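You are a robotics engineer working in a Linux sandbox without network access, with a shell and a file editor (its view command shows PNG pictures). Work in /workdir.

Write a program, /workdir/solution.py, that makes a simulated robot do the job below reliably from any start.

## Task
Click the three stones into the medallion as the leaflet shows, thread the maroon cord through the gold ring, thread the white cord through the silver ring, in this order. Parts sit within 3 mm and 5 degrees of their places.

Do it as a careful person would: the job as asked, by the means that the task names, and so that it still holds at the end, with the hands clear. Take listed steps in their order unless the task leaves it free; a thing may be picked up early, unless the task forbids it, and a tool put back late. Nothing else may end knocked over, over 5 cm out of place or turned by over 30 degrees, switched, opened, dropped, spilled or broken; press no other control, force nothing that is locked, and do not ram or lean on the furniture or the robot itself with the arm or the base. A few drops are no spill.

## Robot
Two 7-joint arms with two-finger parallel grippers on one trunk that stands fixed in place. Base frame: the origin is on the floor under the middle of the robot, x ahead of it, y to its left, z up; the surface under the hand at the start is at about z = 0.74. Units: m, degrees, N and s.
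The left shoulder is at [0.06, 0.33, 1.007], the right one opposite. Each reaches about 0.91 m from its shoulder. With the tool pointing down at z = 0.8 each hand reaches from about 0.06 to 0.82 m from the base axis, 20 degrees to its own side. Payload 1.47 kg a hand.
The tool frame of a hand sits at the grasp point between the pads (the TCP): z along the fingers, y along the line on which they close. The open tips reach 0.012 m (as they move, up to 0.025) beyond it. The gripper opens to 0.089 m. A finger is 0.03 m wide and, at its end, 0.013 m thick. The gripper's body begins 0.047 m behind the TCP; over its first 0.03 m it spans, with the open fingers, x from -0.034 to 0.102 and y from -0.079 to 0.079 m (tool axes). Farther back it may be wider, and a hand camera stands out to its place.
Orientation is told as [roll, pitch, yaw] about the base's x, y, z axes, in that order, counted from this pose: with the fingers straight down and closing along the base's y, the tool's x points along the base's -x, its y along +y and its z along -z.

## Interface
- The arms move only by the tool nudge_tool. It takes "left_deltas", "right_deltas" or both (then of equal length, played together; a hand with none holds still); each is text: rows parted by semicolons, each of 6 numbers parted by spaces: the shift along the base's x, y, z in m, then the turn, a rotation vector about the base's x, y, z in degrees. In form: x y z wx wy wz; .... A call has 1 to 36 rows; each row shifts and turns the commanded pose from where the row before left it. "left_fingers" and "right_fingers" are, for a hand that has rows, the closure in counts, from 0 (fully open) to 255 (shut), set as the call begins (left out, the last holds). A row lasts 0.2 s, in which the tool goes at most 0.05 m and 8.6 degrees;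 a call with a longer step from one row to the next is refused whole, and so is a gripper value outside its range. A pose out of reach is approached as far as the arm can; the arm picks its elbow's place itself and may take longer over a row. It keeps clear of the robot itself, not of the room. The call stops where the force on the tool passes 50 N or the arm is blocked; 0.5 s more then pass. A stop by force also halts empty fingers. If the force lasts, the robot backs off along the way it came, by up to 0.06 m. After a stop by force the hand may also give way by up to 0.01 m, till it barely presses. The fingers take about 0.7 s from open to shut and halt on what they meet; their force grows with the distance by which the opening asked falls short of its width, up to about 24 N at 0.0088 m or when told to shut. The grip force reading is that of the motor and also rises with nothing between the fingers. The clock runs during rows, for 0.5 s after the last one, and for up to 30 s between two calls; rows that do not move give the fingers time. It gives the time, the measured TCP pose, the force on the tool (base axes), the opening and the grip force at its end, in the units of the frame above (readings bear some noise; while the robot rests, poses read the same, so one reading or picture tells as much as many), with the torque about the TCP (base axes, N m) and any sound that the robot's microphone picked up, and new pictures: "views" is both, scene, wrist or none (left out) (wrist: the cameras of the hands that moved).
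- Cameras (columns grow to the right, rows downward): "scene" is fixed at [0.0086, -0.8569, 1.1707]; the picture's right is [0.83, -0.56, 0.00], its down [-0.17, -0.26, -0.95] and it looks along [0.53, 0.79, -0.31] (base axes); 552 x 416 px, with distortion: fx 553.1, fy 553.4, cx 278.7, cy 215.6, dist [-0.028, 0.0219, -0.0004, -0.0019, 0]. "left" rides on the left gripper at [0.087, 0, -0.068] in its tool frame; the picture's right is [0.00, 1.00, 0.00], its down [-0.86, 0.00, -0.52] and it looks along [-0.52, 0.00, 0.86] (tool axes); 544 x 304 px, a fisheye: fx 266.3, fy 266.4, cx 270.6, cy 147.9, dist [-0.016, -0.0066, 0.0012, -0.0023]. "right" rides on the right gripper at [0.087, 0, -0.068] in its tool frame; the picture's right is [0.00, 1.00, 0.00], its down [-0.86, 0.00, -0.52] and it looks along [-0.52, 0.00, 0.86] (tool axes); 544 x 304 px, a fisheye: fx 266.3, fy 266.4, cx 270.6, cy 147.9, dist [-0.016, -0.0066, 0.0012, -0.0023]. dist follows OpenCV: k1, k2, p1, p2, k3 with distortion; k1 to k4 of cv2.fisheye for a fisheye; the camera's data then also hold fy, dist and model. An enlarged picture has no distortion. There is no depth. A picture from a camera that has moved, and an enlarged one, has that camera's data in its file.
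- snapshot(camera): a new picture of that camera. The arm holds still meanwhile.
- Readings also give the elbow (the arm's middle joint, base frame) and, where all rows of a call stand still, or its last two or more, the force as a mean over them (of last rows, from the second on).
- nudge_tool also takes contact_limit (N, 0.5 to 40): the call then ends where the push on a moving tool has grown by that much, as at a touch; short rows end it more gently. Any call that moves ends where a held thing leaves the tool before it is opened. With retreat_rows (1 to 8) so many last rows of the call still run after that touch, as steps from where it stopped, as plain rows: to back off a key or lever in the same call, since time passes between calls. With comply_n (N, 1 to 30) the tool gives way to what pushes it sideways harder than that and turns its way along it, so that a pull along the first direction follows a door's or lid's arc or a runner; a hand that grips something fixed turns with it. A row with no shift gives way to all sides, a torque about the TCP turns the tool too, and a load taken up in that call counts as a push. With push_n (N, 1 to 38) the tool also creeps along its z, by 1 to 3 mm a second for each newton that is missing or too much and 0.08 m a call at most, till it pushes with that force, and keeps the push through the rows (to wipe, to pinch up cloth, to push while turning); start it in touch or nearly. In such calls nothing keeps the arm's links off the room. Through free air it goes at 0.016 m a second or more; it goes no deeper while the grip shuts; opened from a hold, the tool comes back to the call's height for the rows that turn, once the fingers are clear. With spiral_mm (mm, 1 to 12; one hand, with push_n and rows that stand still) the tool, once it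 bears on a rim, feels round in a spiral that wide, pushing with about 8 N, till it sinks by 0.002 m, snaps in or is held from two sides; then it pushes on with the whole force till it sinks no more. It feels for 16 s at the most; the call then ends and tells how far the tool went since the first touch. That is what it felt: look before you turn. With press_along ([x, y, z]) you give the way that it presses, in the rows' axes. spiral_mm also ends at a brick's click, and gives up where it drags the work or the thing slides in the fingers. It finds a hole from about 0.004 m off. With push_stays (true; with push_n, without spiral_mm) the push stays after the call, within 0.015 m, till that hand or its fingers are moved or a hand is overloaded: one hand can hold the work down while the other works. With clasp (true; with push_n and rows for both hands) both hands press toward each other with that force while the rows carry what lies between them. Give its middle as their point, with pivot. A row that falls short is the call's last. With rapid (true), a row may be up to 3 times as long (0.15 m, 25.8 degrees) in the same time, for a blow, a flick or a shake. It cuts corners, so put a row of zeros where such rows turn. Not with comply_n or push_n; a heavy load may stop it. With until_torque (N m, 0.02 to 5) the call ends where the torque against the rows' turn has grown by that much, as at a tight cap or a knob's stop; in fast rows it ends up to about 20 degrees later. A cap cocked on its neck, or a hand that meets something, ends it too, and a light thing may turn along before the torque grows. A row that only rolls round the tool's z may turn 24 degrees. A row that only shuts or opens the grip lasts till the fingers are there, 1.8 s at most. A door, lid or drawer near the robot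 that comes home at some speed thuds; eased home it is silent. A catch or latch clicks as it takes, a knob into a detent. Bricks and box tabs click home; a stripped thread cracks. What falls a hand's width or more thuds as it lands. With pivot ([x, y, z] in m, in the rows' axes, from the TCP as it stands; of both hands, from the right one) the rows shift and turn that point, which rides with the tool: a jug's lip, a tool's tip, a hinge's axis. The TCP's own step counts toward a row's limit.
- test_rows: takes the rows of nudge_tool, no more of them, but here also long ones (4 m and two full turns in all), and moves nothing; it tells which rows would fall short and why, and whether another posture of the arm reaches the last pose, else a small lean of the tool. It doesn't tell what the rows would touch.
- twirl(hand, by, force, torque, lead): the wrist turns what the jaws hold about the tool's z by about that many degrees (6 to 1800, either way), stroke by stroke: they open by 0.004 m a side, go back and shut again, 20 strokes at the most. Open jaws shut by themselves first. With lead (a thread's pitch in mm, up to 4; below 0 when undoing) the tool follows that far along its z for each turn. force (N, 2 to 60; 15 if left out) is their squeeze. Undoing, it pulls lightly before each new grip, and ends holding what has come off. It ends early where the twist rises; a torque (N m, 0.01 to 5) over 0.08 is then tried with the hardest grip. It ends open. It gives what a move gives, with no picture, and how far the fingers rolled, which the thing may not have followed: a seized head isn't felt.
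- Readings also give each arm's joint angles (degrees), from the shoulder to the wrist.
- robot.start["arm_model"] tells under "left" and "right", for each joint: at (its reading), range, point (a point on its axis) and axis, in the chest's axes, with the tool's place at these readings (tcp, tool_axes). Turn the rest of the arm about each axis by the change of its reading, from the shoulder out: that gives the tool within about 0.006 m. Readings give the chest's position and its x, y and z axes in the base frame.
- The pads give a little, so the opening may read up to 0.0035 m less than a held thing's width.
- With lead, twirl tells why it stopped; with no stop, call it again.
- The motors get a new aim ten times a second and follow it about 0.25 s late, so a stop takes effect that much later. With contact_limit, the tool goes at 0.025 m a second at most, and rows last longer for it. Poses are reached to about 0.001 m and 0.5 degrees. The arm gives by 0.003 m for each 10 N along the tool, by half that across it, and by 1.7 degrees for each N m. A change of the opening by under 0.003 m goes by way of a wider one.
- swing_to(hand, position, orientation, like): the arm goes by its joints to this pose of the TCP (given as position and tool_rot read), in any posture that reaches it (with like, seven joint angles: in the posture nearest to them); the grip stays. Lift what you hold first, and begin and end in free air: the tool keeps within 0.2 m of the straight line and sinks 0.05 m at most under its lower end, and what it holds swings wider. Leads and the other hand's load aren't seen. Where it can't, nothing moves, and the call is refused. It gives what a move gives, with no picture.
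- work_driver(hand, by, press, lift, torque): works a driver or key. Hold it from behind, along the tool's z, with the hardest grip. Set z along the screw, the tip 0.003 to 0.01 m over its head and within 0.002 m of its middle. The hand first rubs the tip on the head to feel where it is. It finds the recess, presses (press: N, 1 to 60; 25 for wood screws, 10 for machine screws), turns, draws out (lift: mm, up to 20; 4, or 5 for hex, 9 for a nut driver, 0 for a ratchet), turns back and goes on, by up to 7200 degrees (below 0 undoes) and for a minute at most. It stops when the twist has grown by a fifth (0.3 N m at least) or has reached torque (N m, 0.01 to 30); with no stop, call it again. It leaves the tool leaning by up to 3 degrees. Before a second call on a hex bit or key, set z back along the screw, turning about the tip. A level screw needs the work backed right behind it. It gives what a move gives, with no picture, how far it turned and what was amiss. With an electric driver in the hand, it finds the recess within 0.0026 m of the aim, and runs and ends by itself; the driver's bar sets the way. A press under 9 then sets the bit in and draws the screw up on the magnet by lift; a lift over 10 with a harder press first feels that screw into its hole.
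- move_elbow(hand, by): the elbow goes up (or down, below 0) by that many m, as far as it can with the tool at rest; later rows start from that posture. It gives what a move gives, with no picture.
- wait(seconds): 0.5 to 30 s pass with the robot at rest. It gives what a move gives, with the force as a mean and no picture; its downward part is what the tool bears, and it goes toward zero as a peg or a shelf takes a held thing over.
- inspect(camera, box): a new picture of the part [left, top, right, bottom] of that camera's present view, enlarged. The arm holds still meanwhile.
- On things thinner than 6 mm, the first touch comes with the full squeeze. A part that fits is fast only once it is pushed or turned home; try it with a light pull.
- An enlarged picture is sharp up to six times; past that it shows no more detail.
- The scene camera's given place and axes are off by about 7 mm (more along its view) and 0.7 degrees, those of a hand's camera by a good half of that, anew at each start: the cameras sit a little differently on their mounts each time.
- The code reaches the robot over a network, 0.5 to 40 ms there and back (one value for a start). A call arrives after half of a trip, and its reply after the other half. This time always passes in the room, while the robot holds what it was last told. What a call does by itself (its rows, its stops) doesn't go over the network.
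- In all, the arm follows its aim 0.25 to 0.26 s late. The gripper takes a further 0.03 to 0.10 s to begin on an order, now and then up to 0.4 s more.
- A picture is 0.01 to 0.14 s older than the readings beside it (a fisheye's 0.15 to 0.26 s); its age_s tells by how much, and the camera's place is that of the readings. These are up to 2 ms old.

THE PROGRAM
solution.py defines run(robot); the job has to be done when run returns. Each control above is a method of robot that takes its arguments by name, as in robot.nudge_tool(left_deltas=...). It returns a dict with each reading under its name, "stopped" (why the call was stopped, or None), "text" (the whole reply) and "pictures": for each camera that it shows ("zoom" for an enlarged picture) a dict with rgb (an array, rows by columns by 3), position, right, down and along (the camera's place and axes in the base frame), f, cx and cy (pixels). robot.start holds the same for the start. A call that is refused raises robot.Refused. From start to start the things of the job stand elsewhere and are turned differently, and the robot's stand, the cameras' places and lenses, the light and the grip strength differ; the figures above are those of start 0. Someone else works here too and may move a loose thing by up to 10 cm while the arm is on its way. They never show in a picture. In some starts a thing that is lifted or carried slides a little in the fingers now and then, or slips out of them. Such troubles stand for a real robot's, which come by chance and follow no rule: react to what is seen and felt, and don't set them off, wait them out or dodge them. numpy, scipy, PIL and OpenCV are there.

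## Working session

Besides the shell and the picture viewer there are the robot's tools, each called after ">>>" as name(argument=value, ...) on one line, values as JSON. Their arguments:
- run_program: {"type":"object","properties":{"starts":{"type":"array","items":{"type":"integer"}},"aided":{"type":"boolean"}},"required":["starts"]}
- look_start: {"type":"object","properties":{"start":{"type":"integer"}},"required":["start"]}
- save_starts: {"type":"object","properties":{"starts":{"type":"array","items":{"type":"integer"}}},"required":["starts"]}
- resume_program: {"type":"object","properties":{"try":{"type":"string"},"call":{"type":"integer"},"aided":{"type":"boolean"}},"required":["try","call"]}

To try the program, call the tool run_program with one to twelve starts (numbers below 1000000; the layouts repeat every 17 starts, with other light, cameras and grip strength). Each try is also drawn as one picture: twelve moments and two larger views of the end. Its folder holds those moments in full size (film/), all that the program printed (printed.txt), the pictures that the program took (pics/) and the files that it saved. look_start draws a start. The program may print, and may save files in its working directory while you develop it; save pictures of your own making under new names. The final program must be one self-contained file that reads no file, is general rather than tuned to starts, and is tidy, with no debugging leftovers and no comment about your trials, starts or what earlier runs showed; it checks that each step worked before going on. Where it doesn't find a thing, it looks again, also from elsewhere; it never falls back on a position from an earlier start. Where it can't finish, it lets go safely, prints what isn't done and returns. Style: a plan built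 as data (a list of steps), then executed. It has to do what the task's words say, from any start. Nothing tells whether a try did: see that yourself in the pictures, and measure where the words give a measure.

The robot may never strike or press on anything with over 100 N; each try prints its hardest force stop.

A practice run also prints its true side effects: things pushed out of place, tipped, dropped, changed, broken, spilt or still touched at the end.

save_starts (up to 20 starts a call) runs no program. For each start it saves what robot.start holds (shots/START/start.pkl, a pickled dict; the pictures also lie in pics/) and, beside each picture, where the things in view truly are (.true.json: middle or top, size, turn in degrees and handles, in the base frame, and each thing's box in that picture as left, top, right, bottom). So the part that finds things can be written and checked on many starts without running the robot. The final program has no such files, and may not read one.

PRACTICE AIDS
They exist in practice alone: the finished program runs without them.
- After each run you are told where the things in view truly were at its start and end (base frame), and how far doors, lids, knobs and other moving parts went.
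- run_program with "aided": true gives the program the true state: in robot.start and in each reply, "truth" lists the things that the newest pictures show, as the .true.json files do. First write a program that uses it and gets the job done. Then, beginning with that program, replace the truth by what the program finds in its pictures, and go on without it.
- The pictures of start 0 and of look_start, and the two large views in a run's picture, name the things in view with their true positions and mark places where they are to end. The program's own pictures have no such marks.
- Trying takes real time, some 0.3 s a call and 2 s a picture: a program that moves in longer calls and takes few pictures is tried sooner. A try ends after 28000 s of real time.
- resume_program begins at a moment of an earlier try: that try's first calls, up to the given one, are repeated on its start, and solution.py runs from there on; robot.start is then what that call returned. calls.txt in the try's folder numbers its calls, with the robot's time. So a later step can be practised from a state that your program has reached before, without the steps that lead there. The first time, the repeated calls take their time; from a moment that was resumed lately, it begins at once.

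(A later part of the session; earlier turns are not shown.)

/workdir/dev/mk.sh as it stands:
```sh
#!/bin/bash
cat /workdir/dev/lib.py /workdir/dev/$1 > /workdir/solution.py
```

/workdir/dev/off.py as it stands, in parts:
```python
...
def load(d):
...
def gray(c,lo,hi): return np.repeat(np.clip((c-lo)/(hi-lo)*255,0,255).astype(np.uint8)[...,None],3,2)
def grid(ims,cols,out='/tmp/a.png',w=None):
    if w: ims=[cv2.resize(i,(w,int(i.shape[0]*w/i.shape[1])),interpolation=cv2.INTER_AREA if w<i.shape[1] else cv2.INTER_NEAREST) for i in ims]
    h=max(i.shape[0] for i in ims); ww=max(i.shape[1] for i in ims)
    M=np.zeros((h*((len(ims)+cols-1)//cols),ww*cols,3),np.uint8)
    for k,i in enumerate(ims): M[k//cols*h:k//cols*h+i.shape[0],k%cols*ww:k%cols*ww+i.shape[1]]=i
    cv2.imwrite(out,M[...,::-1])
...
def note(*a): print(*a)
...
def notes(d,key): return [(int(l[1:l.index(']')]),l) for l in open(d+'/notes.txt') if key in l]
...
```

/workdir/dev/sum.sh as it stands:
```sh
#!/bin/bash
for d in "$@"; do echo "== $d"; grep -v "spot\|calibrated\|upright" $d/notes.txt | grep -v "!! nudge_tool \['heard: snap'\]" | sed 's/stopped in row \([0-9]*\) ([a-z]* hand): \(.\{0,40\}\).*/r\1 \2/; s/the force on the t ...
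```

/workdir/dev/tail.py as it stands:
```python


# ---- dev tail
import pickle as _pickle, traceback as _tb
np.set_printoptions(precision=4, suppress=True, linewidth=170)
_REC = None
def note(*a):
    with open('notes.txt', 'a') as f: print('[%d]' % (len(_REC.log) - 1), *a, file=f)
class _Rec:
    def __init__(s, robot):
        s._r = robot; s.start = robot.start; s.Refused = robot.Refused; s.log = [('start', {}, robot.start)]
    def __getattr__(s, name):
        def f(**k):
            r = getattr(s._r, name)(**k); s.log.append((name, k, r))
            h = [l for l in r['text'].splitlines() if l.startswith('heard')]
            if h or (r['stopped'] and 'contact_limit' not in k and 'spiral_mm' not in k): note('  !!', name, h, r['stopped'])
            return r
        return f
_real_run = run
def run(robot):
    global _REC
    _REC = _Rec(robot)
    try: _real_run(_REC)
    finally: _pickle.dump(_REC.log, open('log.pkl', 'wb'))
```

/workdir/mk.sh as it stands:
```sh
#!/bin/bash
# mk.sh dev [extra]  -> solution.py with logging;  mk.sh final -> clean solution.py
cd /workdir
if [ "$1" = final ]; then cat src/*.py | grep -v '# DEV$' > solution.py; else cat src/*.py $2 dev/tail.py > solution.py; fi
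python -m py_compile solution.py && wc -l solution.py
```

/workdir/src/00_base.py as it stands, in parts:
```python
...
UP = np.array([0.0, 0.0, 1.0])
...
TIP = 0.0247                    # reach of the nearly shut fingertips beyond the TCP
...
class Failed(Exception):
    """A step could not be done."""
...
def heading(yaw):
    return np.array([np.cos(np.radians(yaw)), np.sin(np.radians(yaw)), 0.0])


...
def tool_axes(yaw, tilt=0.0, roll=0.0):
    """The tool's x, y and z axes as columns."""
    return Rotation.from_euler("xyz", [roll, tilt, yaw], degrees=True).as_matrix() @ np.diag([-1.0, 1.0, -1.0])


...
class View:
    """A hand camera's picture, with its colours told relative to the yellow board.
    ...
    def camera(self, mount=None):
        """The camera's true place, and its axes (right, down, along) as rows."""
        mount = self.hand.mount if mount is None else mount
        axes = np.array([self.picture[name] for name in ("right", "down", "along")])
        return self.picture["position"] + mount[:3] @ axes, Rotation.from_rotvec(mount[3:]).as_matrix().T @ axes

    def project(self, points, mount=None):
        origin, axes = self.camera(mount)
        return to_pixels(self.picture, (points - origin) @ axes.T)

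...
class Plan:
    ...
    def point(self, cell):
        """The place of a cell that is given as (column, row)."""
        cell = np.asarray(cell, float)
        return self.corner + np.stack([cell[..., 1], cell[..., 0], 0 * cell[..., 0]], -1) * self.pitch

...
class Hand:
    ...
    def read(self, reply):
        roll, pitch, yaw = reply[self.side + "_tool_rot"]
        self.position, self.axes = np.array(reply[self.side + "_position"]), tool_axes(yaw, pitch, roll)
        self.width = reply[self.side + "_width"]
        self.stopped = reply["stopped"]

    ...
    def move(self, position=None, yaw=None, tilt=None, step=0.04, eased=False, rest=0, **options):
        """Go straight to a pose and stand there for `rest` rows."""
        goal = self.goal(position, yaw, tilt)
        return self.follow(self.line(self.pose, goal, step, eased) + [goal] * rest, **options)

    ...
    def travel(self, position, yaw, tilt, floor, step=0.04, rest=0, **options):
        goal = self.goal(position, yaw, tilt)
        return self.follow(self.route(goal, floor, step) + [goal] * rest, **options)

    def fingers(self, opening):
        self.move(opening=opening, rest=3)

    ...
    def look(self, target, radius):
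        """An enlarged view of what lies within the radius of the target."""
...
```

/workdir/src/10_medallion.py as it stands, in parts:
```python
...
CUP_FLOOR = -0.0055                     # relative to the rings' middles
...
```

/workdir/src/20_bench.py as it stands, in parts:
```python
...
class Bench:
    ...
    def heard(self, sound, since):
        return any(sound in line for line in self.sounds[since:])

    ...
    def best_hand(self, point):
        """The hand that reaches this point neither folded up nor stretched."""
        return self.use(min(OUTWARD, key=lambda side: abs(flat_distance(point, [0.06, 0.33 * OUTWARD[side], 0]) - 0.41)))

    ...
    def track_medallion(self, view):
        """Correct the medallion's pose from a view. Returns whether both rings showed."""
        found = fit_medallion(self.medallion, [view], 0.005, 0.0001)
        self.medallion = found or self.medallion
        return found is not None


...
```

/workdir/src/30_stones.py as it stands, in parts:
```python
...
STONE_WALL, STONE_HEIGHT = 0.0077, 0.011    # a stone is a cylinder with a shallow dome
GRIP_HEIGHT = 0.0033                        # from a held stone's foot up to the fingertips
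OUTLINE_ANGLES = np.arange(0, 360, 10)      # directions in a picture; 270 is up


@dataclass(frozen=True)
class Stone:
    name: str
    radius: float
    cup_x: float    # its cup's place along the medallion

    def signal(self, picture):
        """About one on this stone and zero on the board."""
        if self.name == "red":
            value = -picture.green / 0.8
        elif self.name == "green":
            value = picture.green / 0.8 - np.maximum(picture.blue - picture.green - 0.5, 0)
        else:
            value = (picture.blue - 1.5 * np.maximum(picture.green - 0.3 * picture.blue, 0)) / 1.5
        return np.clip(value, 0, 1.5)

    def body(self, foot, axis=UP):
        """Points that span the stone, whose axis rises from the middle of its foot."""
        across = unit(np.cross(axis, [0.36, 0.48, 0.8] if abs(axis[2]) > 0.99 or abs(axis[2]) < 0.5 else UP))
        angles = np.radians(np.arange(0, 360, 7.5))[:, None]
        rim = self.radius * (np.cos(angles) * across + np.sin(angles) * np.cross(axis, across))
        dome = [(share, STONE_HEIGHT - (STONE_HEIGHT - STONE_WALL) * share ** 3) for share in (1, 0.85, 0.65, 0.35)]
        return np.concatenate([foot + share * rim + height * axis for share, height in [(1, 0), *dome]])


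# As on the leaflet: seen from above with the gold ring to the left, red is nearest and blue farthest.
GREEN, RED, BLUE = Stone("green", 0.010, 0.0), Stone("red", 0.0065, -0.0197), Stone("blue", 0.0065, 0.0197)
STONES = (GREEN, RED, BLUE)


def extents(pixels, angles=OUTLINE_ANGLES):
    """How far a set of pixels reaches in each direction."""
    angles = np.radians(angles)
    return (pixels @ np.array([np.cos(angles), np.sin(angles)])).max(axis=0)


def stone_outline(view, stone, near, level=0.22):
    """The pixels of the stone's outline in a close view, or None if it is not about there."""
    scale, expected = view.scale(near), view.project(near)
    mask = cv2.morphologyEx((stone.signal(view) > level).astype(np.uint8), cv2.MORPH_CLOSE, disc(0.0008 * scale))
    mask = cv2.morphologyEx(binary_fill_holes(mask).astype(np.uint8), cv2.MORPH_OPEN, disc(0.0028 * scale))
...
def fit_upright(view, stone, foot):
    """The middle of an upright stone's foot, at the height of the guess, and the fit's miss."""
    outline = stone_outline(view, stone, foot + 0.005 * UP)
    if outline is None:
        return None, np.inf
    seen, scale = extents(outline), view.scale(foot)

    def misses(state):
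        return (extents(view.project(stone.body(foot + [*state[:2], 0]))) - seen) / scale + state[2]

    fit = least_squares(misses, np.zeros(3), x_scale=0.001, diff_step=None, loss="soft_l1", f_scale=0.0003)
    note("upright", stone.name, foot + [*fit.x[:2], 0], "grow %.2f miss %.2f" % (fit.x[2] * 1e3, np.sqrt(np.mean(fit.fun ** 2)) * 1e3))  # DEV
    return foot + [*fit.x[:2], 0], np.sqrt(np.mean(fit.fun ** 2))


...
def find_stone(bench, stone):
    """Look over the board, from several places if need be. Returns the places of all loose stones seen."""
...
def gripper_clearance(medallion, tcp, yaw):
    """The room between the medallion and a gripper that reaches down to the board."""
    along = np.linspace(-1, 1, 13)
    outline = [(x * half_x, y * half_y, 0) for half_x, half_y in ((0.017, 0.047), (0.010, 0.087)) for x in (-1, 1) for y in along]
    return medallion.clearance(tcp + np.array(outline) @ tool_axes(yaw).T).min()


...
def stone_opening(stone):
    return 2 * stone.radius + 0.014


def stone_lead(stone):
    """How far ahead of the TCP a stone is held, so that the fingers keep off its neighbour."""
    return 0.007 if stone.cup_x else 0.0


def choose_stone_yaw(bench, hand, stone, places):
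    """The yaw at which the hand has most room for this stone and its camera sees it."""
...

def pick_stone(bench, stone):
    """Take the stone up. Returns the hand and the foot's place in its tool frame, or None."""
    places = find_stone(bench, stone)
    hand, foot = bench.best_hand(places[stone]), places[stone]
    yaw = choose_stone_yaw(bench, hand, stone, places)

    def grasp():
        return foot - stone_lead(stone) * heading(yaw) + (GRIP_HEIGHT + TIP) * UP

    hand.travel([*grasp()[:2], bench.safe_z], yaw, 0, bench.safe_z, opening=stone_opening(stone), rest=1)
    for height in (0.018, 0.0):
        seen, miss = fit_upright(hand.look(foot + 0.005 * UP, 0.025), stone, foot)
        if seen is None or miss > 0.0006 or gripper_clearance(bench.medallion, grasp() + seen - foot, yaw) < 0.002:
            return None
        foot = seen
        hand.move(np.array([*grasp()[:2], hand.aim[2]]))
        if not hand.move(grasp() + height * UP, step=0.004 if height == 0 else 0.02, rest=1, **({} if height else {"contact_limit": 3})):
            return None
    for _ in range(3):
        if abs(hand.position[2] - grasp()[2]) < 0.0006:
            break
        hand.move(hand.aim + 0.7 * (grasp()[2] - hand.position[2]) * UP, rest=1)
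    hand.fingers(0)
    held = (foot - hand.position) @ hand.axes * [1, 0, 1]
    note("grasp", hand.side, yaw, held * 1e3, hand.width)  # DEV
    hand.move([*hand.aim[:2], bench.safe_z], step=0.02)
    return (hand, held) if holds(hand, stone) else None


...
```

View /tmp/a.png

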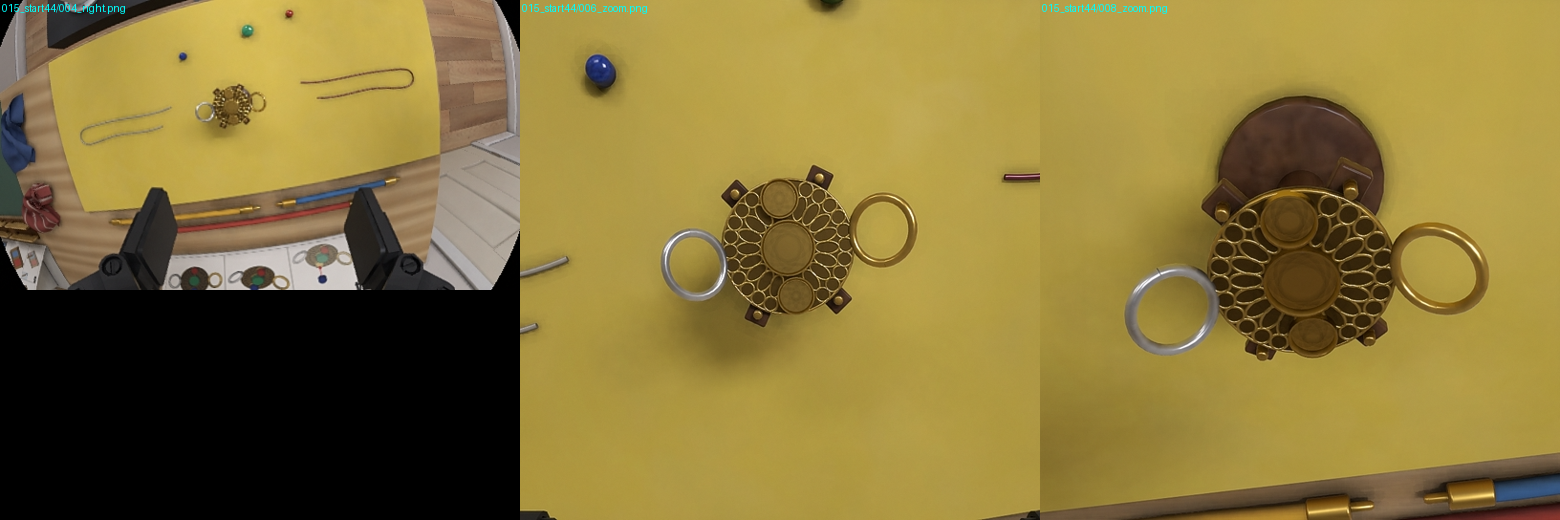

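```bash
cd /workdir && python - <<'EOF'
import re
p='src/00_base.py'; s=open(p).read()
s=s.replace('''    def fingers(self, opening):''','''    def home_in(self, position, tolerance=0.0004):
        """Correct the hand's place until its reading agrees with this one."""
        for _ in range(4):
            if abs(position - self.position).max() < tolerance:
                break
            self.move(self.aim + 0.7 * (position - self.position), rest=1)

    def fingers(self, opening):''')
open(p,'w').write(s)
p='src/30_stones.py'; s=open(p).read()
s=s.replace("GRIP_HEIGHT = 0.0033 ","GRIP_HEIGHT = 0.0045 ")
i=s.index('def pick_stone')
s=s[:i]+'''@dataclass
class Grip:
    """A stone in a hand: its foot in the tool frame, and the pose in which it was taken."""

    hand: Hand
    stone: Stone
    foot: np.ndarray
    origin: tuple

    @property
    def holds(self):
        return abs(self.hand.width - 2 * self.stone.radius) < 0.0022

    def let_go(self):
        self.hand.fingers(2 * self.stone.radius + 0.008)
        self.hand.move(self.hand.aim + 0.03 * UP, step=0.008)


def pick_stone(bench, stone):
    """Take the stone up. Returns the grip, or None."""
    places = find_stone(bench, stone)
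    hand, foot = bench.best_hand(places[stone]), places[stone]
    yaw = choose_stone_yaw(bench, hand, stone, places)

    def grasp():
        return foot - stone_lead(stone) * heading(yaw) + (GRIP_HEIGHT + TIP) * UP

    hand.travel([*grasp()[:2], bench.safe_z], yaw, 0, bench.safe_z, opening=stone_opening(stone), rest=1)
    for height in (0.018, 0.0):
        foot, miss = fit_upright(hand.look(foot + 0.005 * UP, 0.025), stone, foot)
        if miss > 0.0006 or gripper_clearance(bench.medallion, grasp(), yaw) < 0.002:
            return None
        hand.move(np.array([*grasp()[:2], hand.aim[2]]))
        if not hand.move(grasp() + height * UP, step=0.004 if height == 0 else 0.02, rest=1, **({} if height else {"contact_limit": 3})):
            return None
    hand.home_in(grasp(), 0.0005)
    for opening in (2 * stone.radius - 0.002, 2 * stone.radius + 0.004, 0):    # the first, light grip centres it
        hand.fingers(opening)
    grip = Grip(hand, stone, (foot - hand.position) @ hand.axes * [1, 0, 1], hand.pose)
    note("grasp", hand.side, yaw, grip.foot * 1e3, hand.width)  # DEV
    hand.move([*hand.aim[:2], bench.safe_z], step=0.02)
    return grip if grip.holds else None


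def put_back(bench, grip):
    """Set a held stone down where it was taken."""
    hand, (position, yaw, tilt) = grip.hand, grip.origin
    hand.travel(position + 0.01 * UP, yaw, tilt, bench.safe_z, step=0.025)
    hand.move(position - 0.002 * UP, step=0.002, contact_limit=2)
    grip.let_go()


def measure_slide(grip):
    """How far the held stone is from where it was gripped, across the line of sight, or None."""
    hand, stone = grip.hand, grip.stone
    foot = hand.position + hand.axes @ grip.foot
    view = hand.look(foot + 0.005 * UP, 0.02)
    expected, scale = view.project(stone.body(foot)), view.scale(foot + 0.005 * UP)
    left, right = (expected[:, 0].mean() + np.array([-0.3, 0.3]) * stone.radius * scale).astype(int)
    rows = np.flatnonzero((stone.signal(view)[:, left:right] > 0.25).mean(axis=1) > 0.3)
    if not len(rows) or abs(np.ptp(rows) - np.ptp(expected[:, 1])) > 0.003 * scale:
        note("held", stone.name, np.zeros(3), "not seen", len(rows) and np.ptp(rows) / scale, np.ptp(expected[:, 1]) / scale)  # DEV
        return None
    down = (rows[0] + rows[-1] - expected[:, 1].min() - expected[:, 1].max()) / 2 / scale
    note("held", stone.name, down * view.camera()[1][1] @ hand.axes * 1e3, "grow %.1f" % ((np.ptp(rows) - np.ptp(expected[:, 1])) / scale * 1e3))  # DEV
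    return down * view.camera()[1][1] @ hand.axes * [1, 0, 1]


def cup_yaw(bench, hand, stone):
    """The yaw at which the hand comes to a cup from the medallion's rim."""
    return bench.medallion.yaw + (180 * hand.outward if stone.cup_x >= 0 else 0)


def click_in(bench, grip):
    """Lower the held stone into its cup, feeling round for it by taps. Returns whether it snapped in."""
    hand, stone = grip.hand, grip.stone
    yaw = cup_yaw(bench, hand, stone)

    def seat():
        return bench.medallion.point([stone.cup_x, 0, CUP_FLOOR]) - tool_axes(yaw) @ grip.foot

    if not hand.travel(seat() + 0.065 * UP, yaw, 0, bench.safe_z, step=0.025, rest=2) or not grip.holds:
        return False
    slide = measure_slide(grip)
    if slide is not None:
        if np.linalg.norm(slide) > 0.004:
            return False
        grip.foot = grip.foot + slide
    hand.move(seat() + 0.015 * UP, step=0.015, rest=2)
    ok = bench.track_medallion(hand.look(bench.medallion.centre, 0.062))  # DEV
    note("track", ok, bench.medallion.centre, bench.medallion.yaw)  # DEV
    since = len(bench.sounds)
    for tap in TAPS:
        if not grip.holds:
            break
        above = seat() + tool_axes(yaw) @ [*tap, 0] + 0.005 * UP
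        hand.move(above, step=0.005, rest=1)
        hand.home_in(above)
        hand.move(hand.aim - 0.009 * UP, step=0.0008, contact_limit=4)
        note("touch", (hand.position - seat()) * 1e3, bench.sounds[since:], hand.stopped)  # DEV
        if bench.heard("snap", since):
            return True
        hand.move([*hand.aim[:2], above[2]], step=0.005)
    return False


def set_stone(bench, stone):
    """Click a stone into its cup."""
    for _ in range(7):
        grip = pick_stone(bench, stone)
        if grip is None:
            note("no grip")  # DEV
            continue
        if click_in(bench, grip):
            grip.let_go()
            return
        note("lost", grip.hand.width, grip.hand.stopped)  # DEV
        if grip.holds:
            put_back(bench, grip)
    raise Failed(f"the {stone.name} stone is not in its cup")
'''
s=s.replace('''OUTLINE_ANGLES =''','''TAPS = 0.0013 * np.array([(0, 0), (1, 0), (-1, 0), (0, 1), (0, -1), (2, 0), (-2, 0), (1, 1), (-1, -1), (1, -1), (-1, 1)])
OUTLINE_ANGLES =''',1)
s=s.replace(", diff_step=None","")
open(p,'w').write(s)
EOF
./mk.sh dev
```

```text
827 solution.py
```

>>> run_program(starts=[36,39,40,41,43,45,46,38], aided=true)

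```text
start 36: the program ran to its end; ended at 177 s after 116 calls; force stops 0; side effects: none; picture: runs/016_start36/film.png
truly, at the start (base frame, m): green stone middle [0.241, -0.115, 0.757], turned 124.0 degrees; red stone middle [0.332, -0.073, 0.757], turned 28.0 degrees; blue stone middle [0.248, 0.139, 0.757], turned 166.0 degrees; maroon cord middle [0.394, 0.244, 0.753]; gold ring top [0.395, 0.044, 0.821], turned 0.0 degrees; white cord middle [0.394, -0.232, 0.753]; silver ring top [0.395, -0.034, 0.821], turned -180.0 degrees; gold medallion middle [0.395, 0.005, 0.821], turned -90.0 degrees; blue rope middle [0.598, 0.175, 0.747]; blue rope brass end middle [0.598, 0.288, 0.748], turned -1.0 degrees; yellow work board middle [0.385, 0.005, 0.778], turned -90.0 degrees; red rope brass end middle [0.628, 0.208, 0.748], turned -1.0 degrees; blue rope brass end middle [0.598, 0.062, 0.748], turned 178.0 degrees; yellow rope brass end middle [0.598, -0.007, 0.748], turned -1.0 degrees; red rope middle [0.628, 0.005, 0.746]
truly, at the end (base frame, m): green stone middle [0.394, 0.005, 0.82], turned 83.0 degrees; red stone middle [0.374, 0.005, 0.82], turned -63.0 degrees; blue stone middle [0.414, 0.005, 0.82], turned 116.0 degrees; maroon cord middle [0.394, 0.244, 0.753]; gold ring top [0.394, 0.044, 0.821], turned 0.0 degrees; white cord middle [0.394, -0.232, 0.753]; silver ring top [0.394, -0.034, 0.821], turned -180.0 degrees; blue napkin middle [0.332, -0.617, 0.754]; red tea towel middle [0.541, -0.604, 0.756]; yellow rope brass end middle [0.598, -0.323, 0.748], turned 178.0 degrees
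Done: find the medallion.
Done: calibrate the right camera.
Done: calibrate the left camera.
Done: click in the green stone.
Done: click in the red stone.
Done: click in the blue stone.

start 39: the program ran to its end; ended at 174 s after 120 calls; force stops 0; side effects: none; picture: runs/016_start39/film.png
truly, at the start (base frame, m): green stone middle [0.354, 0.213, 0.757], turned 142.0 degrees; red stone middle [0.302, 0.042, 0.757], turned 145.0 degrees; blue stone middle [0.359, -0.116, 0.757], turned 98.0 degrees; maroon cord middle [0.394, 0.244, 0.753]; gold ring top [0.395, 0.044, 0.821], turned 0.0 degrees; white cord middle [0.394, -0.232, 0.753]; silver ring top [0.395, -0.034, 0.821], turned -180.0 degrees; gold medallion middle [0.395, 0.005, 0.821], turned -90.0 degrees; yellow rope middle [0.598, -0.165, 0.747]; yellow work board middle [0.385, 0.005, 0.778], turned -90.0 degrees; red rope brass end middle [0.628, -0.198, 0.748], turned 178.0 degrees; yellow rope brass end middle [0.598, -0.323, 0.748], turned 178.0 degrees; yellow rope brass end middle [0.598, -0.007, 0.748], turned -1.0 degrees; red rope middle [0.628, 0.005, 0.746]
truly, at the end (base frame, m): green stone middle [0.396, 0.005, 0.82], turned -168.0 degrees; red stone middle [0.376, 0.006, 0.82], turned 12.0 degrees; blue stone middle [0.416, 0.004, 0.82], turned 57.0 degrees; maroon cord middle [0.394, 0.244, 0.753]; gold ring top [0.397, 0.044, 0.821], turned -2.0 degrees; white cord middle [0.394, -0.232, 0.753]; silver ring top [0.394, -0.034, 0.821], turned 178.0 degrees; blue napkin middle [0.332, -0.617, 0.754]; red tea towel middle [0.542, -0.604, 0.756]; yellow rope brass end middle [0.598, -0.323, 0.748], turned 178.0 degrees
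Done: find the medallion.
Done: calibrate the right camera.
Done: calibrate the left camera.
Done: click in the green stone.
Done: click in the red stone.
Done: click in the blue stone.

start 40: the program ran to its end; ended at 183 s after 125 calls; force stops 0; side effects: none; picture: runs/016_start40/film.png
truly, at the start (base frame, m): green stone middle [0.35, 0.093, 0.757], turned 139.0 degrees; red stone middle [0.402, 0.024, 0.757], turned -99.0 degrees; blue stone middle [0.316, -0.194, 0.757], turned -174.0 degrees; maroon cord middle [0.444, 0.194, 0.753]; gold ring top [0.445, -0.006, 0.821], turned 0.0 degrees; white cord middle [0.444, -0.282, 0.753]; silver ring top [0.445, -0.084, 0.821], turned -180.0 degrees; gold medallion middle [0.445, -0.045, 0.821], turned -90.0 degrees; yellow work board middle [0.435, -0.045, 0.778], turned -90.0 degrees; blue rope middle [0.648, 0.125, 0.747]
truly, at the end (base frame, m): green stone middle [0.446, -0.045, 0.82], turned -170.0 degrees; red stone middle [0.426, -0.044, 0.82], turned 130.0 degrees; blue stone middle [0.466, -0.046, 0.82], turned 136.0 degrees; maroon cord middle [0.444, 0.194, 0.753]; gold ring top [0.448, -0.006, 0.821], turned -3.0 degrees; white cord middle [0.444, -0.282, 0.753]; silver ring top [0.444, -0.084, 0.821], turned 177.0 degrees; blue napkin middle [0.382, -0.667, 0.754]; red tea towel middle [0.592, -0.654, 0.756]
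Done: find the medallion.
Done: calibrate the right camera.
Done: calibrate the left camera.
Done: click in the green stone.
Done: click in the red stone.
Done: click in the blue stone.

start 41: the program ran to its end; ended at 199 s after 129 calls; force stops 0; side effects: none; picture: runs/016_start41/film.png
truly, at the start (base frame, m): green stone middle [0.29, 0.051, 0.757], turned -59.0 degrees; red stone middle [0.294, -0.001, 0.757], turned -86.0 degrees; blue stone middle [0.313, -0.149, 0.757], turned -122.0 degrees; maroon cord middle [0.444, 0.244, 0.753]; gold ring top [0.445, 0.044, 0.821], turned 0.0 degrees; white cord middle [0.444, -0.232, 0.753]; silver ring top [0.445, -0.034, 0.821], turned -180.0 degrees; gold medallion middle [0.445, 0.005, 0.821], turned -90.0 degrees; yellow work board middle [0.435, 0.005, 0.778], turned -90.0 degrees; yellow rope middle [0.648, -0.165, 0.747]; yellow rope brass end middle [0.648, -0.323, 0.748], turned 178.0 degrees; red rope brass end middle [0.678, -0.198, 0.748], turned 178.0 degrees; yellow rope brass end middle [0.648, -0.007, 0.748], turned -1.0 degrees; blue rope middle [0.648, 0.175, 0.747]; blue rope brass end middle [0.648, 0.062, 0.748], turned 178.0 degrees
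truly, at the end (base frame, m): green stone middle [0.444, 0.005, 0.82], turned -106.0 degrees; red stone middle [0.424, 0.005, 0.82], turned 124.0 degrees; blue stone middle [0.464, 0.006, 0.82], turned -169.0 degrees; maroon cord middle [0.444, 0.244, 0.753]; gold ring top [0.443, 0.044, 0.821], turned 2.0 degrees; white cord middle [0.444, -0.232, 0.753]; silver ring top [0.445, -0.034, 0.821], turned -178.0 degrees; blue napkin middle [0.382, -0.617, 0.754]; red tea towel middle [0.592, -0.604, 0.756]
Done: find the medallion.
Done: calibrate the right camera.
Done: calibrate the left camera.
Done: click in the green stone.
Done: click in the red stone.
Done: click in the blue stone.

start 43: the program ran to its end; ended at 171 s after 110 calls; force stops 0; side effects: none; picture: runs/016_start43/film.png
truly, at the start (base frame, m): green stone middle [0.328, -0.115, 0.757], turned 68.0 degrees; red stone middle [0.29, -0.109, 0.757], turned -172.0 degrees; blue stone middle [0.396, 0.11, 0.757], turned -35.0 degrees; maroon cord middle [0.444, 0.144, 0.753]; gold ring top [0.445, -0.056, 0.821], turned 0.0 degrees; white cord middle [0.444, -0.332, 0.753]; silver ring top [0.445, -0.134, 0.821], turned -180.0 degrees; gold medallion middle [0.445, -0.095, 0.821], turned -90.0 degrees; yellow work board middle [0.435, -0.095, 0.778], turned -90.0 degrees; yellow rope middle [0.648, -0.265, 0.747]; red rope brass end middle [0.678, -0.298, 0.748], turned 178.0 degrees; yellow rope brass end middle [0.648, -0.107, 0.748], turned -1.0 degrees; yellow rope brass end middle [0.648, -0.423, 0.748], turned 178.0 degrees; red rope middle [0.678, -0.095, 0.746]; blue rope brass end middle [0.648, -0.038, 0.748], turned 178.0 degrees; blue rope middle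 [0.648, 0.075, 0.747]
truly, at the end (base frame, m): green stone middle [0.445, -0.095, 0.82], turned 77.0 degrees; red stone middle [0.425, -0.096, 0.82], turned 56.0 degrees; blue stone middle [0.465, -0.095, 0.82], turned 16.0 degrees; maroon cord middle [0.444, 0.144, 0.753]; gold ring top [0.443, -0.057, 0.821], turned 2.0 degrees; white cord middle [0.444, -0.332, 0.753]; silver ring top [0.446, -0.134, 0.821], turned -178.0 degrees; blue napkin middle [0.382, -0.717, 0.754]
Done: find the medallion.
Done: calibrate the right camera.
Done: calibrate the left camera.
Done: click in the green stone.
Done: click in the red stone.
Done: click in the blue stone.

start 45: the program ran to its end; ended at 320 s after 158 calls; force stops 0; side effects: none; picture: runs/016_start45/film.png
truly, at the start (base frame, m): green stone middle [0.276, 0.011, 0.757], turned -17.0 degrees; red stone middle [0.267, 0.105, 0.757], turned -76.0 degrees; blue stone middle [0.371, -0.053, 0.757], turned -101.0 degrees; maroon cord middle [0.394, 0.294, 0.753]; gold ring top [0.395, 0.094, 0.821], turned 0.0 degrees; white cord middle [0.394, -0.182, 0.753]; silver ring top [0.395, 0.016, 0.821], turned -180.0 degrees; gold medallion middle [0.395, 0.055, 0.821], turned -90.0 degrees; yellow work board middle [0.385, 0.055, 0.778], turned -90.0 degrees; blue rope middle [0.598, 0.225, 0.747]; blue rope brass end middle [0.598, 0.338, 0.748], turned -1.0 degrees; red rope brass end middle [0.628, 0.258, 0.748], turned -1.0 degrees; blue rope brass end middle [0.598, 0.112, 0.748], turned 178.0 degrees
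truly, at the end (base frame, m): green stone middle [0.395, 0.056, 0.82], turned -69.0 degrees; red stone middle [0.373, 0.045, 0.821], turned -58.0 degrees; blue stone middle [0.371, -0.053, 0.757], turned -101.0 degrees; maroon cord middle [0.394, 0.294, 0.753]; gold ring top [0.393, 0.095, 0.821], turned 2.0 degrees; white cord middle [0.394, -0.182, 0.753]; silver ring top [0.397, 0.017, 0.821], turned -178.0 degrees; blue napkin middle [0.332, -0.567, 0.754]; red tea towel middle [0.541, -0.554, 0.756]; blue rope brass end middle [0.598, 0.338, 0.748], turned -1.0 degrees
Done: find the medallion.
Done: calibrate the right camera.
Done: calibrate the left camera.
Done: click in the green stone.
Stopped: the red stone is not in its cup. Not done: click in the red stone; click in the blue stone.

start 46: the program ran to its end; ended at 160 s after 110 calls; force stops 0; side effects: none; picture: runs/016_start46/film.png
truly, at the start (base frame, m): green stone middle [0.301, -0.012, 0.757], turned 65.0 degrees; red stone middle [0.3, -0.249, 0.757], turned -30.0 degrees; blue stone middle [0.352, -0.061, 0.757], turned 89.0 degrees; maroon cord middle [0.444, 0.144, 0.753]; gold ring top [0.445, -0.056, 0.821], turned 0.0 degrees; white cord middle [0.444, -0.332, 0.753]; silver ring top [0.445, -0.134, 0.821], turned -180.0 degrees; gold medallion middle [0.445, -0.095, 0.821], turned -90.0 degrees; yellow work board middle [0.435, -0.095, 0.778], turned -90.0 degrees; yellow rope middle [0.648, -0.265, 0.747]; blue rope middle [0.648, 0.075, 0.747]; blue rope brass end middle [0.648, -0.038, 0.748], turned 178.0 degrees; yellow rope brass end middle [0.648, -0.107, 0.748], turned -1.0 degrees; red rope brass end middle [0.678, -0.298, 0.748],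 turned 178.0 degrees; blue rope brass end middle [0.648, 0.188, 0.748], turned -1.0 degrees; red rope brass end middle [0.678, 0.108, 0.748], turned -1.0 degrees
truly, at the end (base frame, m): green stone middle [0.446, -0.095, 0.82], turned 115.0 degrees; red stone middle [0.426, -0.096, 0.82], turned 105.0 degrees; blue stone middle [0.466, -0.095, 0.82], turned 74.0 degrees; maroon cord middle [0.444, 0.144, 0.753]; gold ring top [0.445, -0.057, 0.821], turned 1.0 degrees; white cord middle [0.444, -0.332, 0.753]; silver ring top [0.446, -0.134, 0.821], turned -179.0 degrees; blue napkin middle [0.382, -0.717, 0.754]
Done: find the medallion.
Done: calibrate the right camera.
Done: calibrate the left camera.
Done: click in the green stone.
Done: click in the red stone.
Done: click in the blue stone.

start 38: the program ran to its end; ended at 190 s after 128 calls; force stops 0; side effects: none; picture: runs/016_start38/film.png
truly, at the start (base frame, m): green stone middle [0.278, -0.168, 0.757], turned -105.0 degrees; red stone middle [0.341, -0.024, 0.757], turned -39.0 degrees; blue stone middle [0.309, 0.179, 0.757], turned 36.0 degrees; maroon cord middle [0.394, 0.194, 0.753]; gold ring top [0.395, -0.006, 0.821], turned 0.0 degrees; white cord middle [0.394, -0.282, 0.753]; silver ring top [0.395, -0.084, 0.821], turned -180.0 degrees; gold medallion middle [0.395, -0.045, 0.821], turned -90.0 degrees; yellow rope middle [0.598, -0.215, 0.747]; yellow rope brass end middle [0.598, -0.373, 0.748], turned 178.0 degrees; red rope brass end middle [0.628, -0.248, 0.748], turned 178.0 degrees; yellow work board middle [0.385, -0.045, 0.778], turned -90.0 degrees
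truly, at the end (base frame, m): green stone middle [0.394, -0.045, 0.82], turned -122.0 degrees; red stone middle [0.374, -0.044, 0.82], turned -15.0 degrees; blue stone middle [0.414, -0.045, 0.82], turned 84.0 degrees; maroon cord middle [0.394, 0.194, 0.753]; gold ring top [0.395, -0.006, 0.821], turned -1.0 degrees; white cord middle [0.394, -0.282, 0.753]; silver ring top [0.393, -0.084, 0.821], turned 179.0 degrees; blue napkin middle [0.332, -0.667, 0.754]; red tea towel middle [0.542, -0.654, 0.756]; yellow rope brass end middle [0.598, -0.373, 0.748], turned 178.0 degrees
Done: find the medallion.
Done: calibrate the right camera.
Done: calibrate the left camera.
Done: click in the green stone.
Done: click in the red stone.
Done: click in the blue stone.
```

```bash
cd /workdir/dev && python e20.py ../runs/016* | cut -c1-170; cd ..; dev/sum.sh runs/016_start45 | tail -40; for d in runs/016*; do grep -c touch $d/notes.txt; done | tr '\n' ' '
```

```text
== 16_start36
50 gre r true [-0.8 -0.3 23.9] tilt g 0 [0.752, 0.763] h 0 | grasp [-0.7 -0.  29.1] meas [-0.8  0.  -0.5] SNAP [ 0.1 -0.2  0.6] st-med [ 0.  0. -1.] 0 w 0.0197
77 red r true [-6.8 -0.2 24.5] tilt g 0 [0.753, 0.763] h 0 | grasp [-6.8 -0.  29.7] meas [0. 0. 0.] SNAP [ 0.4 -0.3 -0.2] st-med [-20.   0.  -1.] 0 w 0.0129
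103 blu r true [-6.  -0.3 22.9] tilt g 0 [0.752, 0.763] h 0 | grasp [-7.   0.  28.8] meas [0. 0. 0.] SNAP [0.9 0.1 0.1] st-med [20.  0. -1.] 0 w 0.0127
== 16_start38
60 gre r true [ 0.4  0.3 24. ] tilt g 0 [0.752, 0.763] h 0 | grasp [ 0.1  0.  29.5] meas [-0.7 -0.  -0.4] SNAP [-0.7  0.3  0.1] st-med [ 0.  0. -1.] 0 w 0.0198
85 red r true [-7.7  0.4 23.5] tilt g 0 [0.752, 0.763] h 0 | grasp [-7.4  0.  29.5] meas [0. 0. 0.] SNAP [-0.1  0.3  1.1] st-med [-20.   1.  -1.] 0 w 0.0129
115 blu l true [-8.5  0.3 22.7] tilt g 1 [0.752, 0.763] h 2 | grasp [-7.5  0.  28.9] meas [0. 0. 0.] SNAP [-0.   0.4 -0.6] st-med [20.  0. -1.] 1 w 0.0129
== 16_start39
45 gre l true [ 0.  -0.3 23.7] tilt g 0 [0.752, 0.763] h 0 | grasp [-1.2 -0.  29.5] meas [ 0.5 -0.   0.3] SNAP [-0.5 -0.2 -0.2] st-med [ 0.  0. -1.] 0 w 0.0195
71 red l true [-6.8 -0.1 25. ] tilt g 0 [0.752, 0.763] h 0 | grasp [-7.2 -0.  29.4] meas [0. 0. 0.] no   [-0.9 -0.8  3.3] st-med [-21.  -2.   1.] 0 w 0.0123
107 blu r true [-7.5 -0.3 23.4] tilt g 1 [0.752, 0.763] h 1 | grasp [-6.7 -0.  28.9] meas [0. 0. 0.] SNAP [-0.2  0.1 -0.3] st-med [20. -1. -1.] 1 w 0.0131
== 16_start40
43 gre l true [ 0.3 -0.1 24.5] tilt g 0 [0.752, 0.763] h 0 | grasp [ 0.2  0.  29. ] meas [ 0.2 -0.   0.1] SNAP [-0.8 -0.1 -0. ] st-med [ 0.  0. -1.] 0 w 0.0197
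85 red l true [-5.8 -0.2 24.1] tilt g 0 [0.752, 0.763] h 0 | grasp [-6.8 -0.  28.7] meas [0. 0. 0.] SNAP [ 0.5 -0.9  0. ] st-med [-20.   0.  -1.] 0 w 0.0128
113 blu r true [-5.6 -0.2 24.5] tilt g 0 [0.752, 0.763] h 0 | grasp [-6.5  0.  29.1] meas [0. 0. 0.] SNAP [-0.4 -0.  -0.3] st-med [20. -1. -1.] 0 w 0.0124
== 16_start41
46 gre r true [-1.4 -0.3 23.7] tilt g 0 [0.752, 0.763] h 0 | grasp [ 0.2 -0.  29.2] meas [-0.8  0.  -0.5] SNAP [-0.2 -0.4  0.6] st-med [ 0.  0. -1.] 0 w 0.0196
91 red l true [-7.3  0.2 23.7] tilt g 0 [0.752, 0.763] h 0 | grasp [-7.2  0.  29.1] meas [0. 0. 0.] SNAP [-0.9  0.8  0.1] st-med [-20.   0.  -1.] 0 w 0.0125
120 blu r true [-8.6  0.1 24. ] tilt g 0 [0.752, 0.763] h 0 | grasp [-6.9 -0.  29.1] meas [0. 0. 0.] SNAP [ 0.9 -0.1 -0. ] st-med [20.  1. -1.] 0 w 0.0128
== 16_start43
46 gre r true [-0.9 -0.4 24.7] tilt g 0 [0.752, 0.763] h 0 | grasp [ 0.3  0.  29.8] meas [-0.2 -0.  -0.1] SNAP [-0.1  0.   0.3] st-med [ 0.  0. -1.] 0 w 0.019
71 red l true [-7.4 -0.4 23.8] tilt g 1 [0.752, 0.763] h 1 | grasp [-7.2  0.  29.3] meas [0. 0. 0.] SNAP [-0.2 -0.3 -0.4] st-med [-20.  -1.  -1.] 0 w 0.0129
98 blu l true [-7.   0.5 23.3] tilt g 0 [0.752, 0.763] h 0 | grasp [-7.1  0.  28.8] meas [0. 0. 0.] SNAP [ 0.5  0.7 -0.2] st-med [20.  0. -1.] 0 w 0.0124
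== 16_start45
46 gre r true [ 0.3  0.2 24.2] tilt g 0 [0.752, 0.763] h 0 | grasp [ 0.5  0.  29.5] meas [-1.   0.  -0.6] no   [ 0.9 -0.2  2. ] st-med [1. 0. 1.] 0 w 0.0198
== runs/016_start45
[43] grasp right -130 [ 0.529   0.     29.5074] 0.0198
[46] held green [-1.0175  0.0021 -0.6128] grow -0.6
[48] track True [0.3942 0.056  0.8205] -0.7946
[51] touch [ 0.9047 -0.2061  2.0075] [] r7 touch
[58] touch [ 1.2047 -0.0061  2.1075] [] r7 touch
[65] touch [-0.6953 -0.3061  0.9075] ['heard: snap'] r7 touch
[83] grasp right -130 [-6.4368  0.     29.9257] 0.0126
[86] held red [0. 0. 0.] not seen 0.0433 0.0152
[87]   !! nudge_tool [] r5 the held thing left the tool; the comman
[88] track True [0.395  0.0564 0.8205] 2.5104
[88] lost 0.0 r5 the held thing left the tool; the comman
[101] no grip
[105] no grip
[119] no grip
[133] no grip
[141] no grip
[155] no grip
3 3 5 3 3 3 3 3 Traceback (most recent call last):
  File "/workdir/dev/e20.py", line 19, in <module>
    ti,t=[(j,ll) for j,ll in notes(d,'] touch') if j>i][0]
         ~~~~~~~~~~~~~~~~~~~~~~~~~~~~~~~~~~~~~~~~~~~~~~^^^
IndexError: list index out of range
```

```bash
cd /workdir/dev && cat > e23.py <<'EOF'
from off import *
import sys
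ims=[]
for d in sys.argv[1:]:
    log,H,V,T=load(d)
    for i,l in notes(d,'] held'):
        st={s.name:s for s in STONES}[l.split()[2]]
        v=View(log[i][2]['pictures']['zoom'],H[log[i][1]['camera']])
        ims+=[v.rgb,gray(st.signal(v),0,1)]
grid(ims,6,w=250)
EOF
python e23.py ../runs/016_start{36,39,45}; cd ..; sed -n 44,66p runs/016_start45/calls.txt | cut -c1-150; python - <<'EOF'
import pickle,numpy as np
log=pickle.load(open('/workdir/runs/016_start45/log.pkl','rb'))
for i in range(47,66):
    n,k,r=log[i]
    if 'right_position' in r: print(i,k['right_deltas'][:32],k['right_deltas'].count(';')+1,r['right_position'],r['right_wrist_force'])
EOF
```

```text
44 71.3 s nudge_tool
45 74.2 s nudge_tool
46 74.2 s inspect
47 76.0 s nudge_tool
48 76.0 s inspect
49 77.5 s nudge_tool
50 78.4 s nudge_tool
51 80.4 s nudge_tool
52 81.1 s nudge_tool
53 82.0 s nudge_tool
54 83.0 s nudge_tool
55 83.9 s nudge_tool
56 84.8 s nudge_tool
57 85.8 s nudge_tool
58 87.7 s nudge_tool
59 88.4 s nudge_tool
60 89.3 s nudge_tool
61 90.3 s nudge_tool
62 91.2 s nudge_tool
63 92.1 s nudge_tool
64 93.1 s nudge_tool
65 95.1 s nudge_tool
66 96.4 s nudge_tool
47 0.000387 -0.000027 -0.012631 0.0 6 [0.3958, 0.0533, 0.8598] [-0.1, -0.3, 0.1]
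49 -0.000505 0.000540 -0.003423 0.0 4 [0.3943, 0.0572, 0.8486] [-0.6, 0.8, -0.3]
50 0.000277 -0.000836 0.000205 0.00 2 [0.3949, 0.0557, 0.8488] [0.4, -0.1, -0.3]
51 0.000000 0.000000 -0.000750 0.00 12 [0.3956, 0.0558, 0.8459] [-0.5, -0.7, 1.0]
52 0.000000 0.000000 0.002992 -0.00 1 [0.395, 0.0558, 0.8484] [0.2, 0.3, -0.5]
53 0.000575 0.000198 0.000148 0.000 2 [0.3949, 0.0559, 0.8484] [0.4, 0.0, -0.7]
54 0.000767 0.000068 0.000345 0.000 2 [0.3961, 0.0562, 0.8483] [0.3, -0.2, -0.1]
55 -0.000073 -0.000142 0.000415 0.0 2 [0.3962, 0.0548, 0.8494] [-0.8, -0.1, -0.1]
56 -0.000143 0.000838 -0.000355 0.0 2 [0.3962, 0.0567, 0.8491] [-0.1, 0.4, 0.0]
57 -0.000143 -0.000492 -0.000145 0. 2 [0.3961, 0.0566, 0.8491] [0.1, 0.1, -0.4]
58 0.000000 0.000000 -0.000750 0.00 12 [0.3959, 0.056, 0.846] [-1.0, -0.1, 0.0]
59 0.000000 0.000000 0.002892 -0.00 1 [0.3973, 0.0567, 0.8495] [0.1, -0.1, -0.2]
60 -0.002925 -0.000195 -0.000182 0. 2 [0.3949, 0.0557, 0.8496] [-0.9, 0.0, 0.0]
61 -0.001053 0.000220 -0.000495 0.0 2 [0.3937, 0.0564, 0.8494] [-0.2, 0.4, -0.3]
62 -0.000213 -0.000270 -0.000355 0. 2 [0.3928, 0.0562, 0.8493] [1.0, 0.1, -0.1]
63 0.000417 -0.000130 -0.000285 0.0 2 [0.3929, 0.0552, 0.8481] [1.3, 0.0, -0.2]
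64 0.000347 0.000570 0.000555 0.000 2 [0.3926, 0.0562, 0.8493] [0.3, -0.5, -0.2]
65 0.000000 0.000000 -0.000750 0.00 12 [0.394, 0.0557, 0.8448] [0.7, -2.2, -1.5]
```

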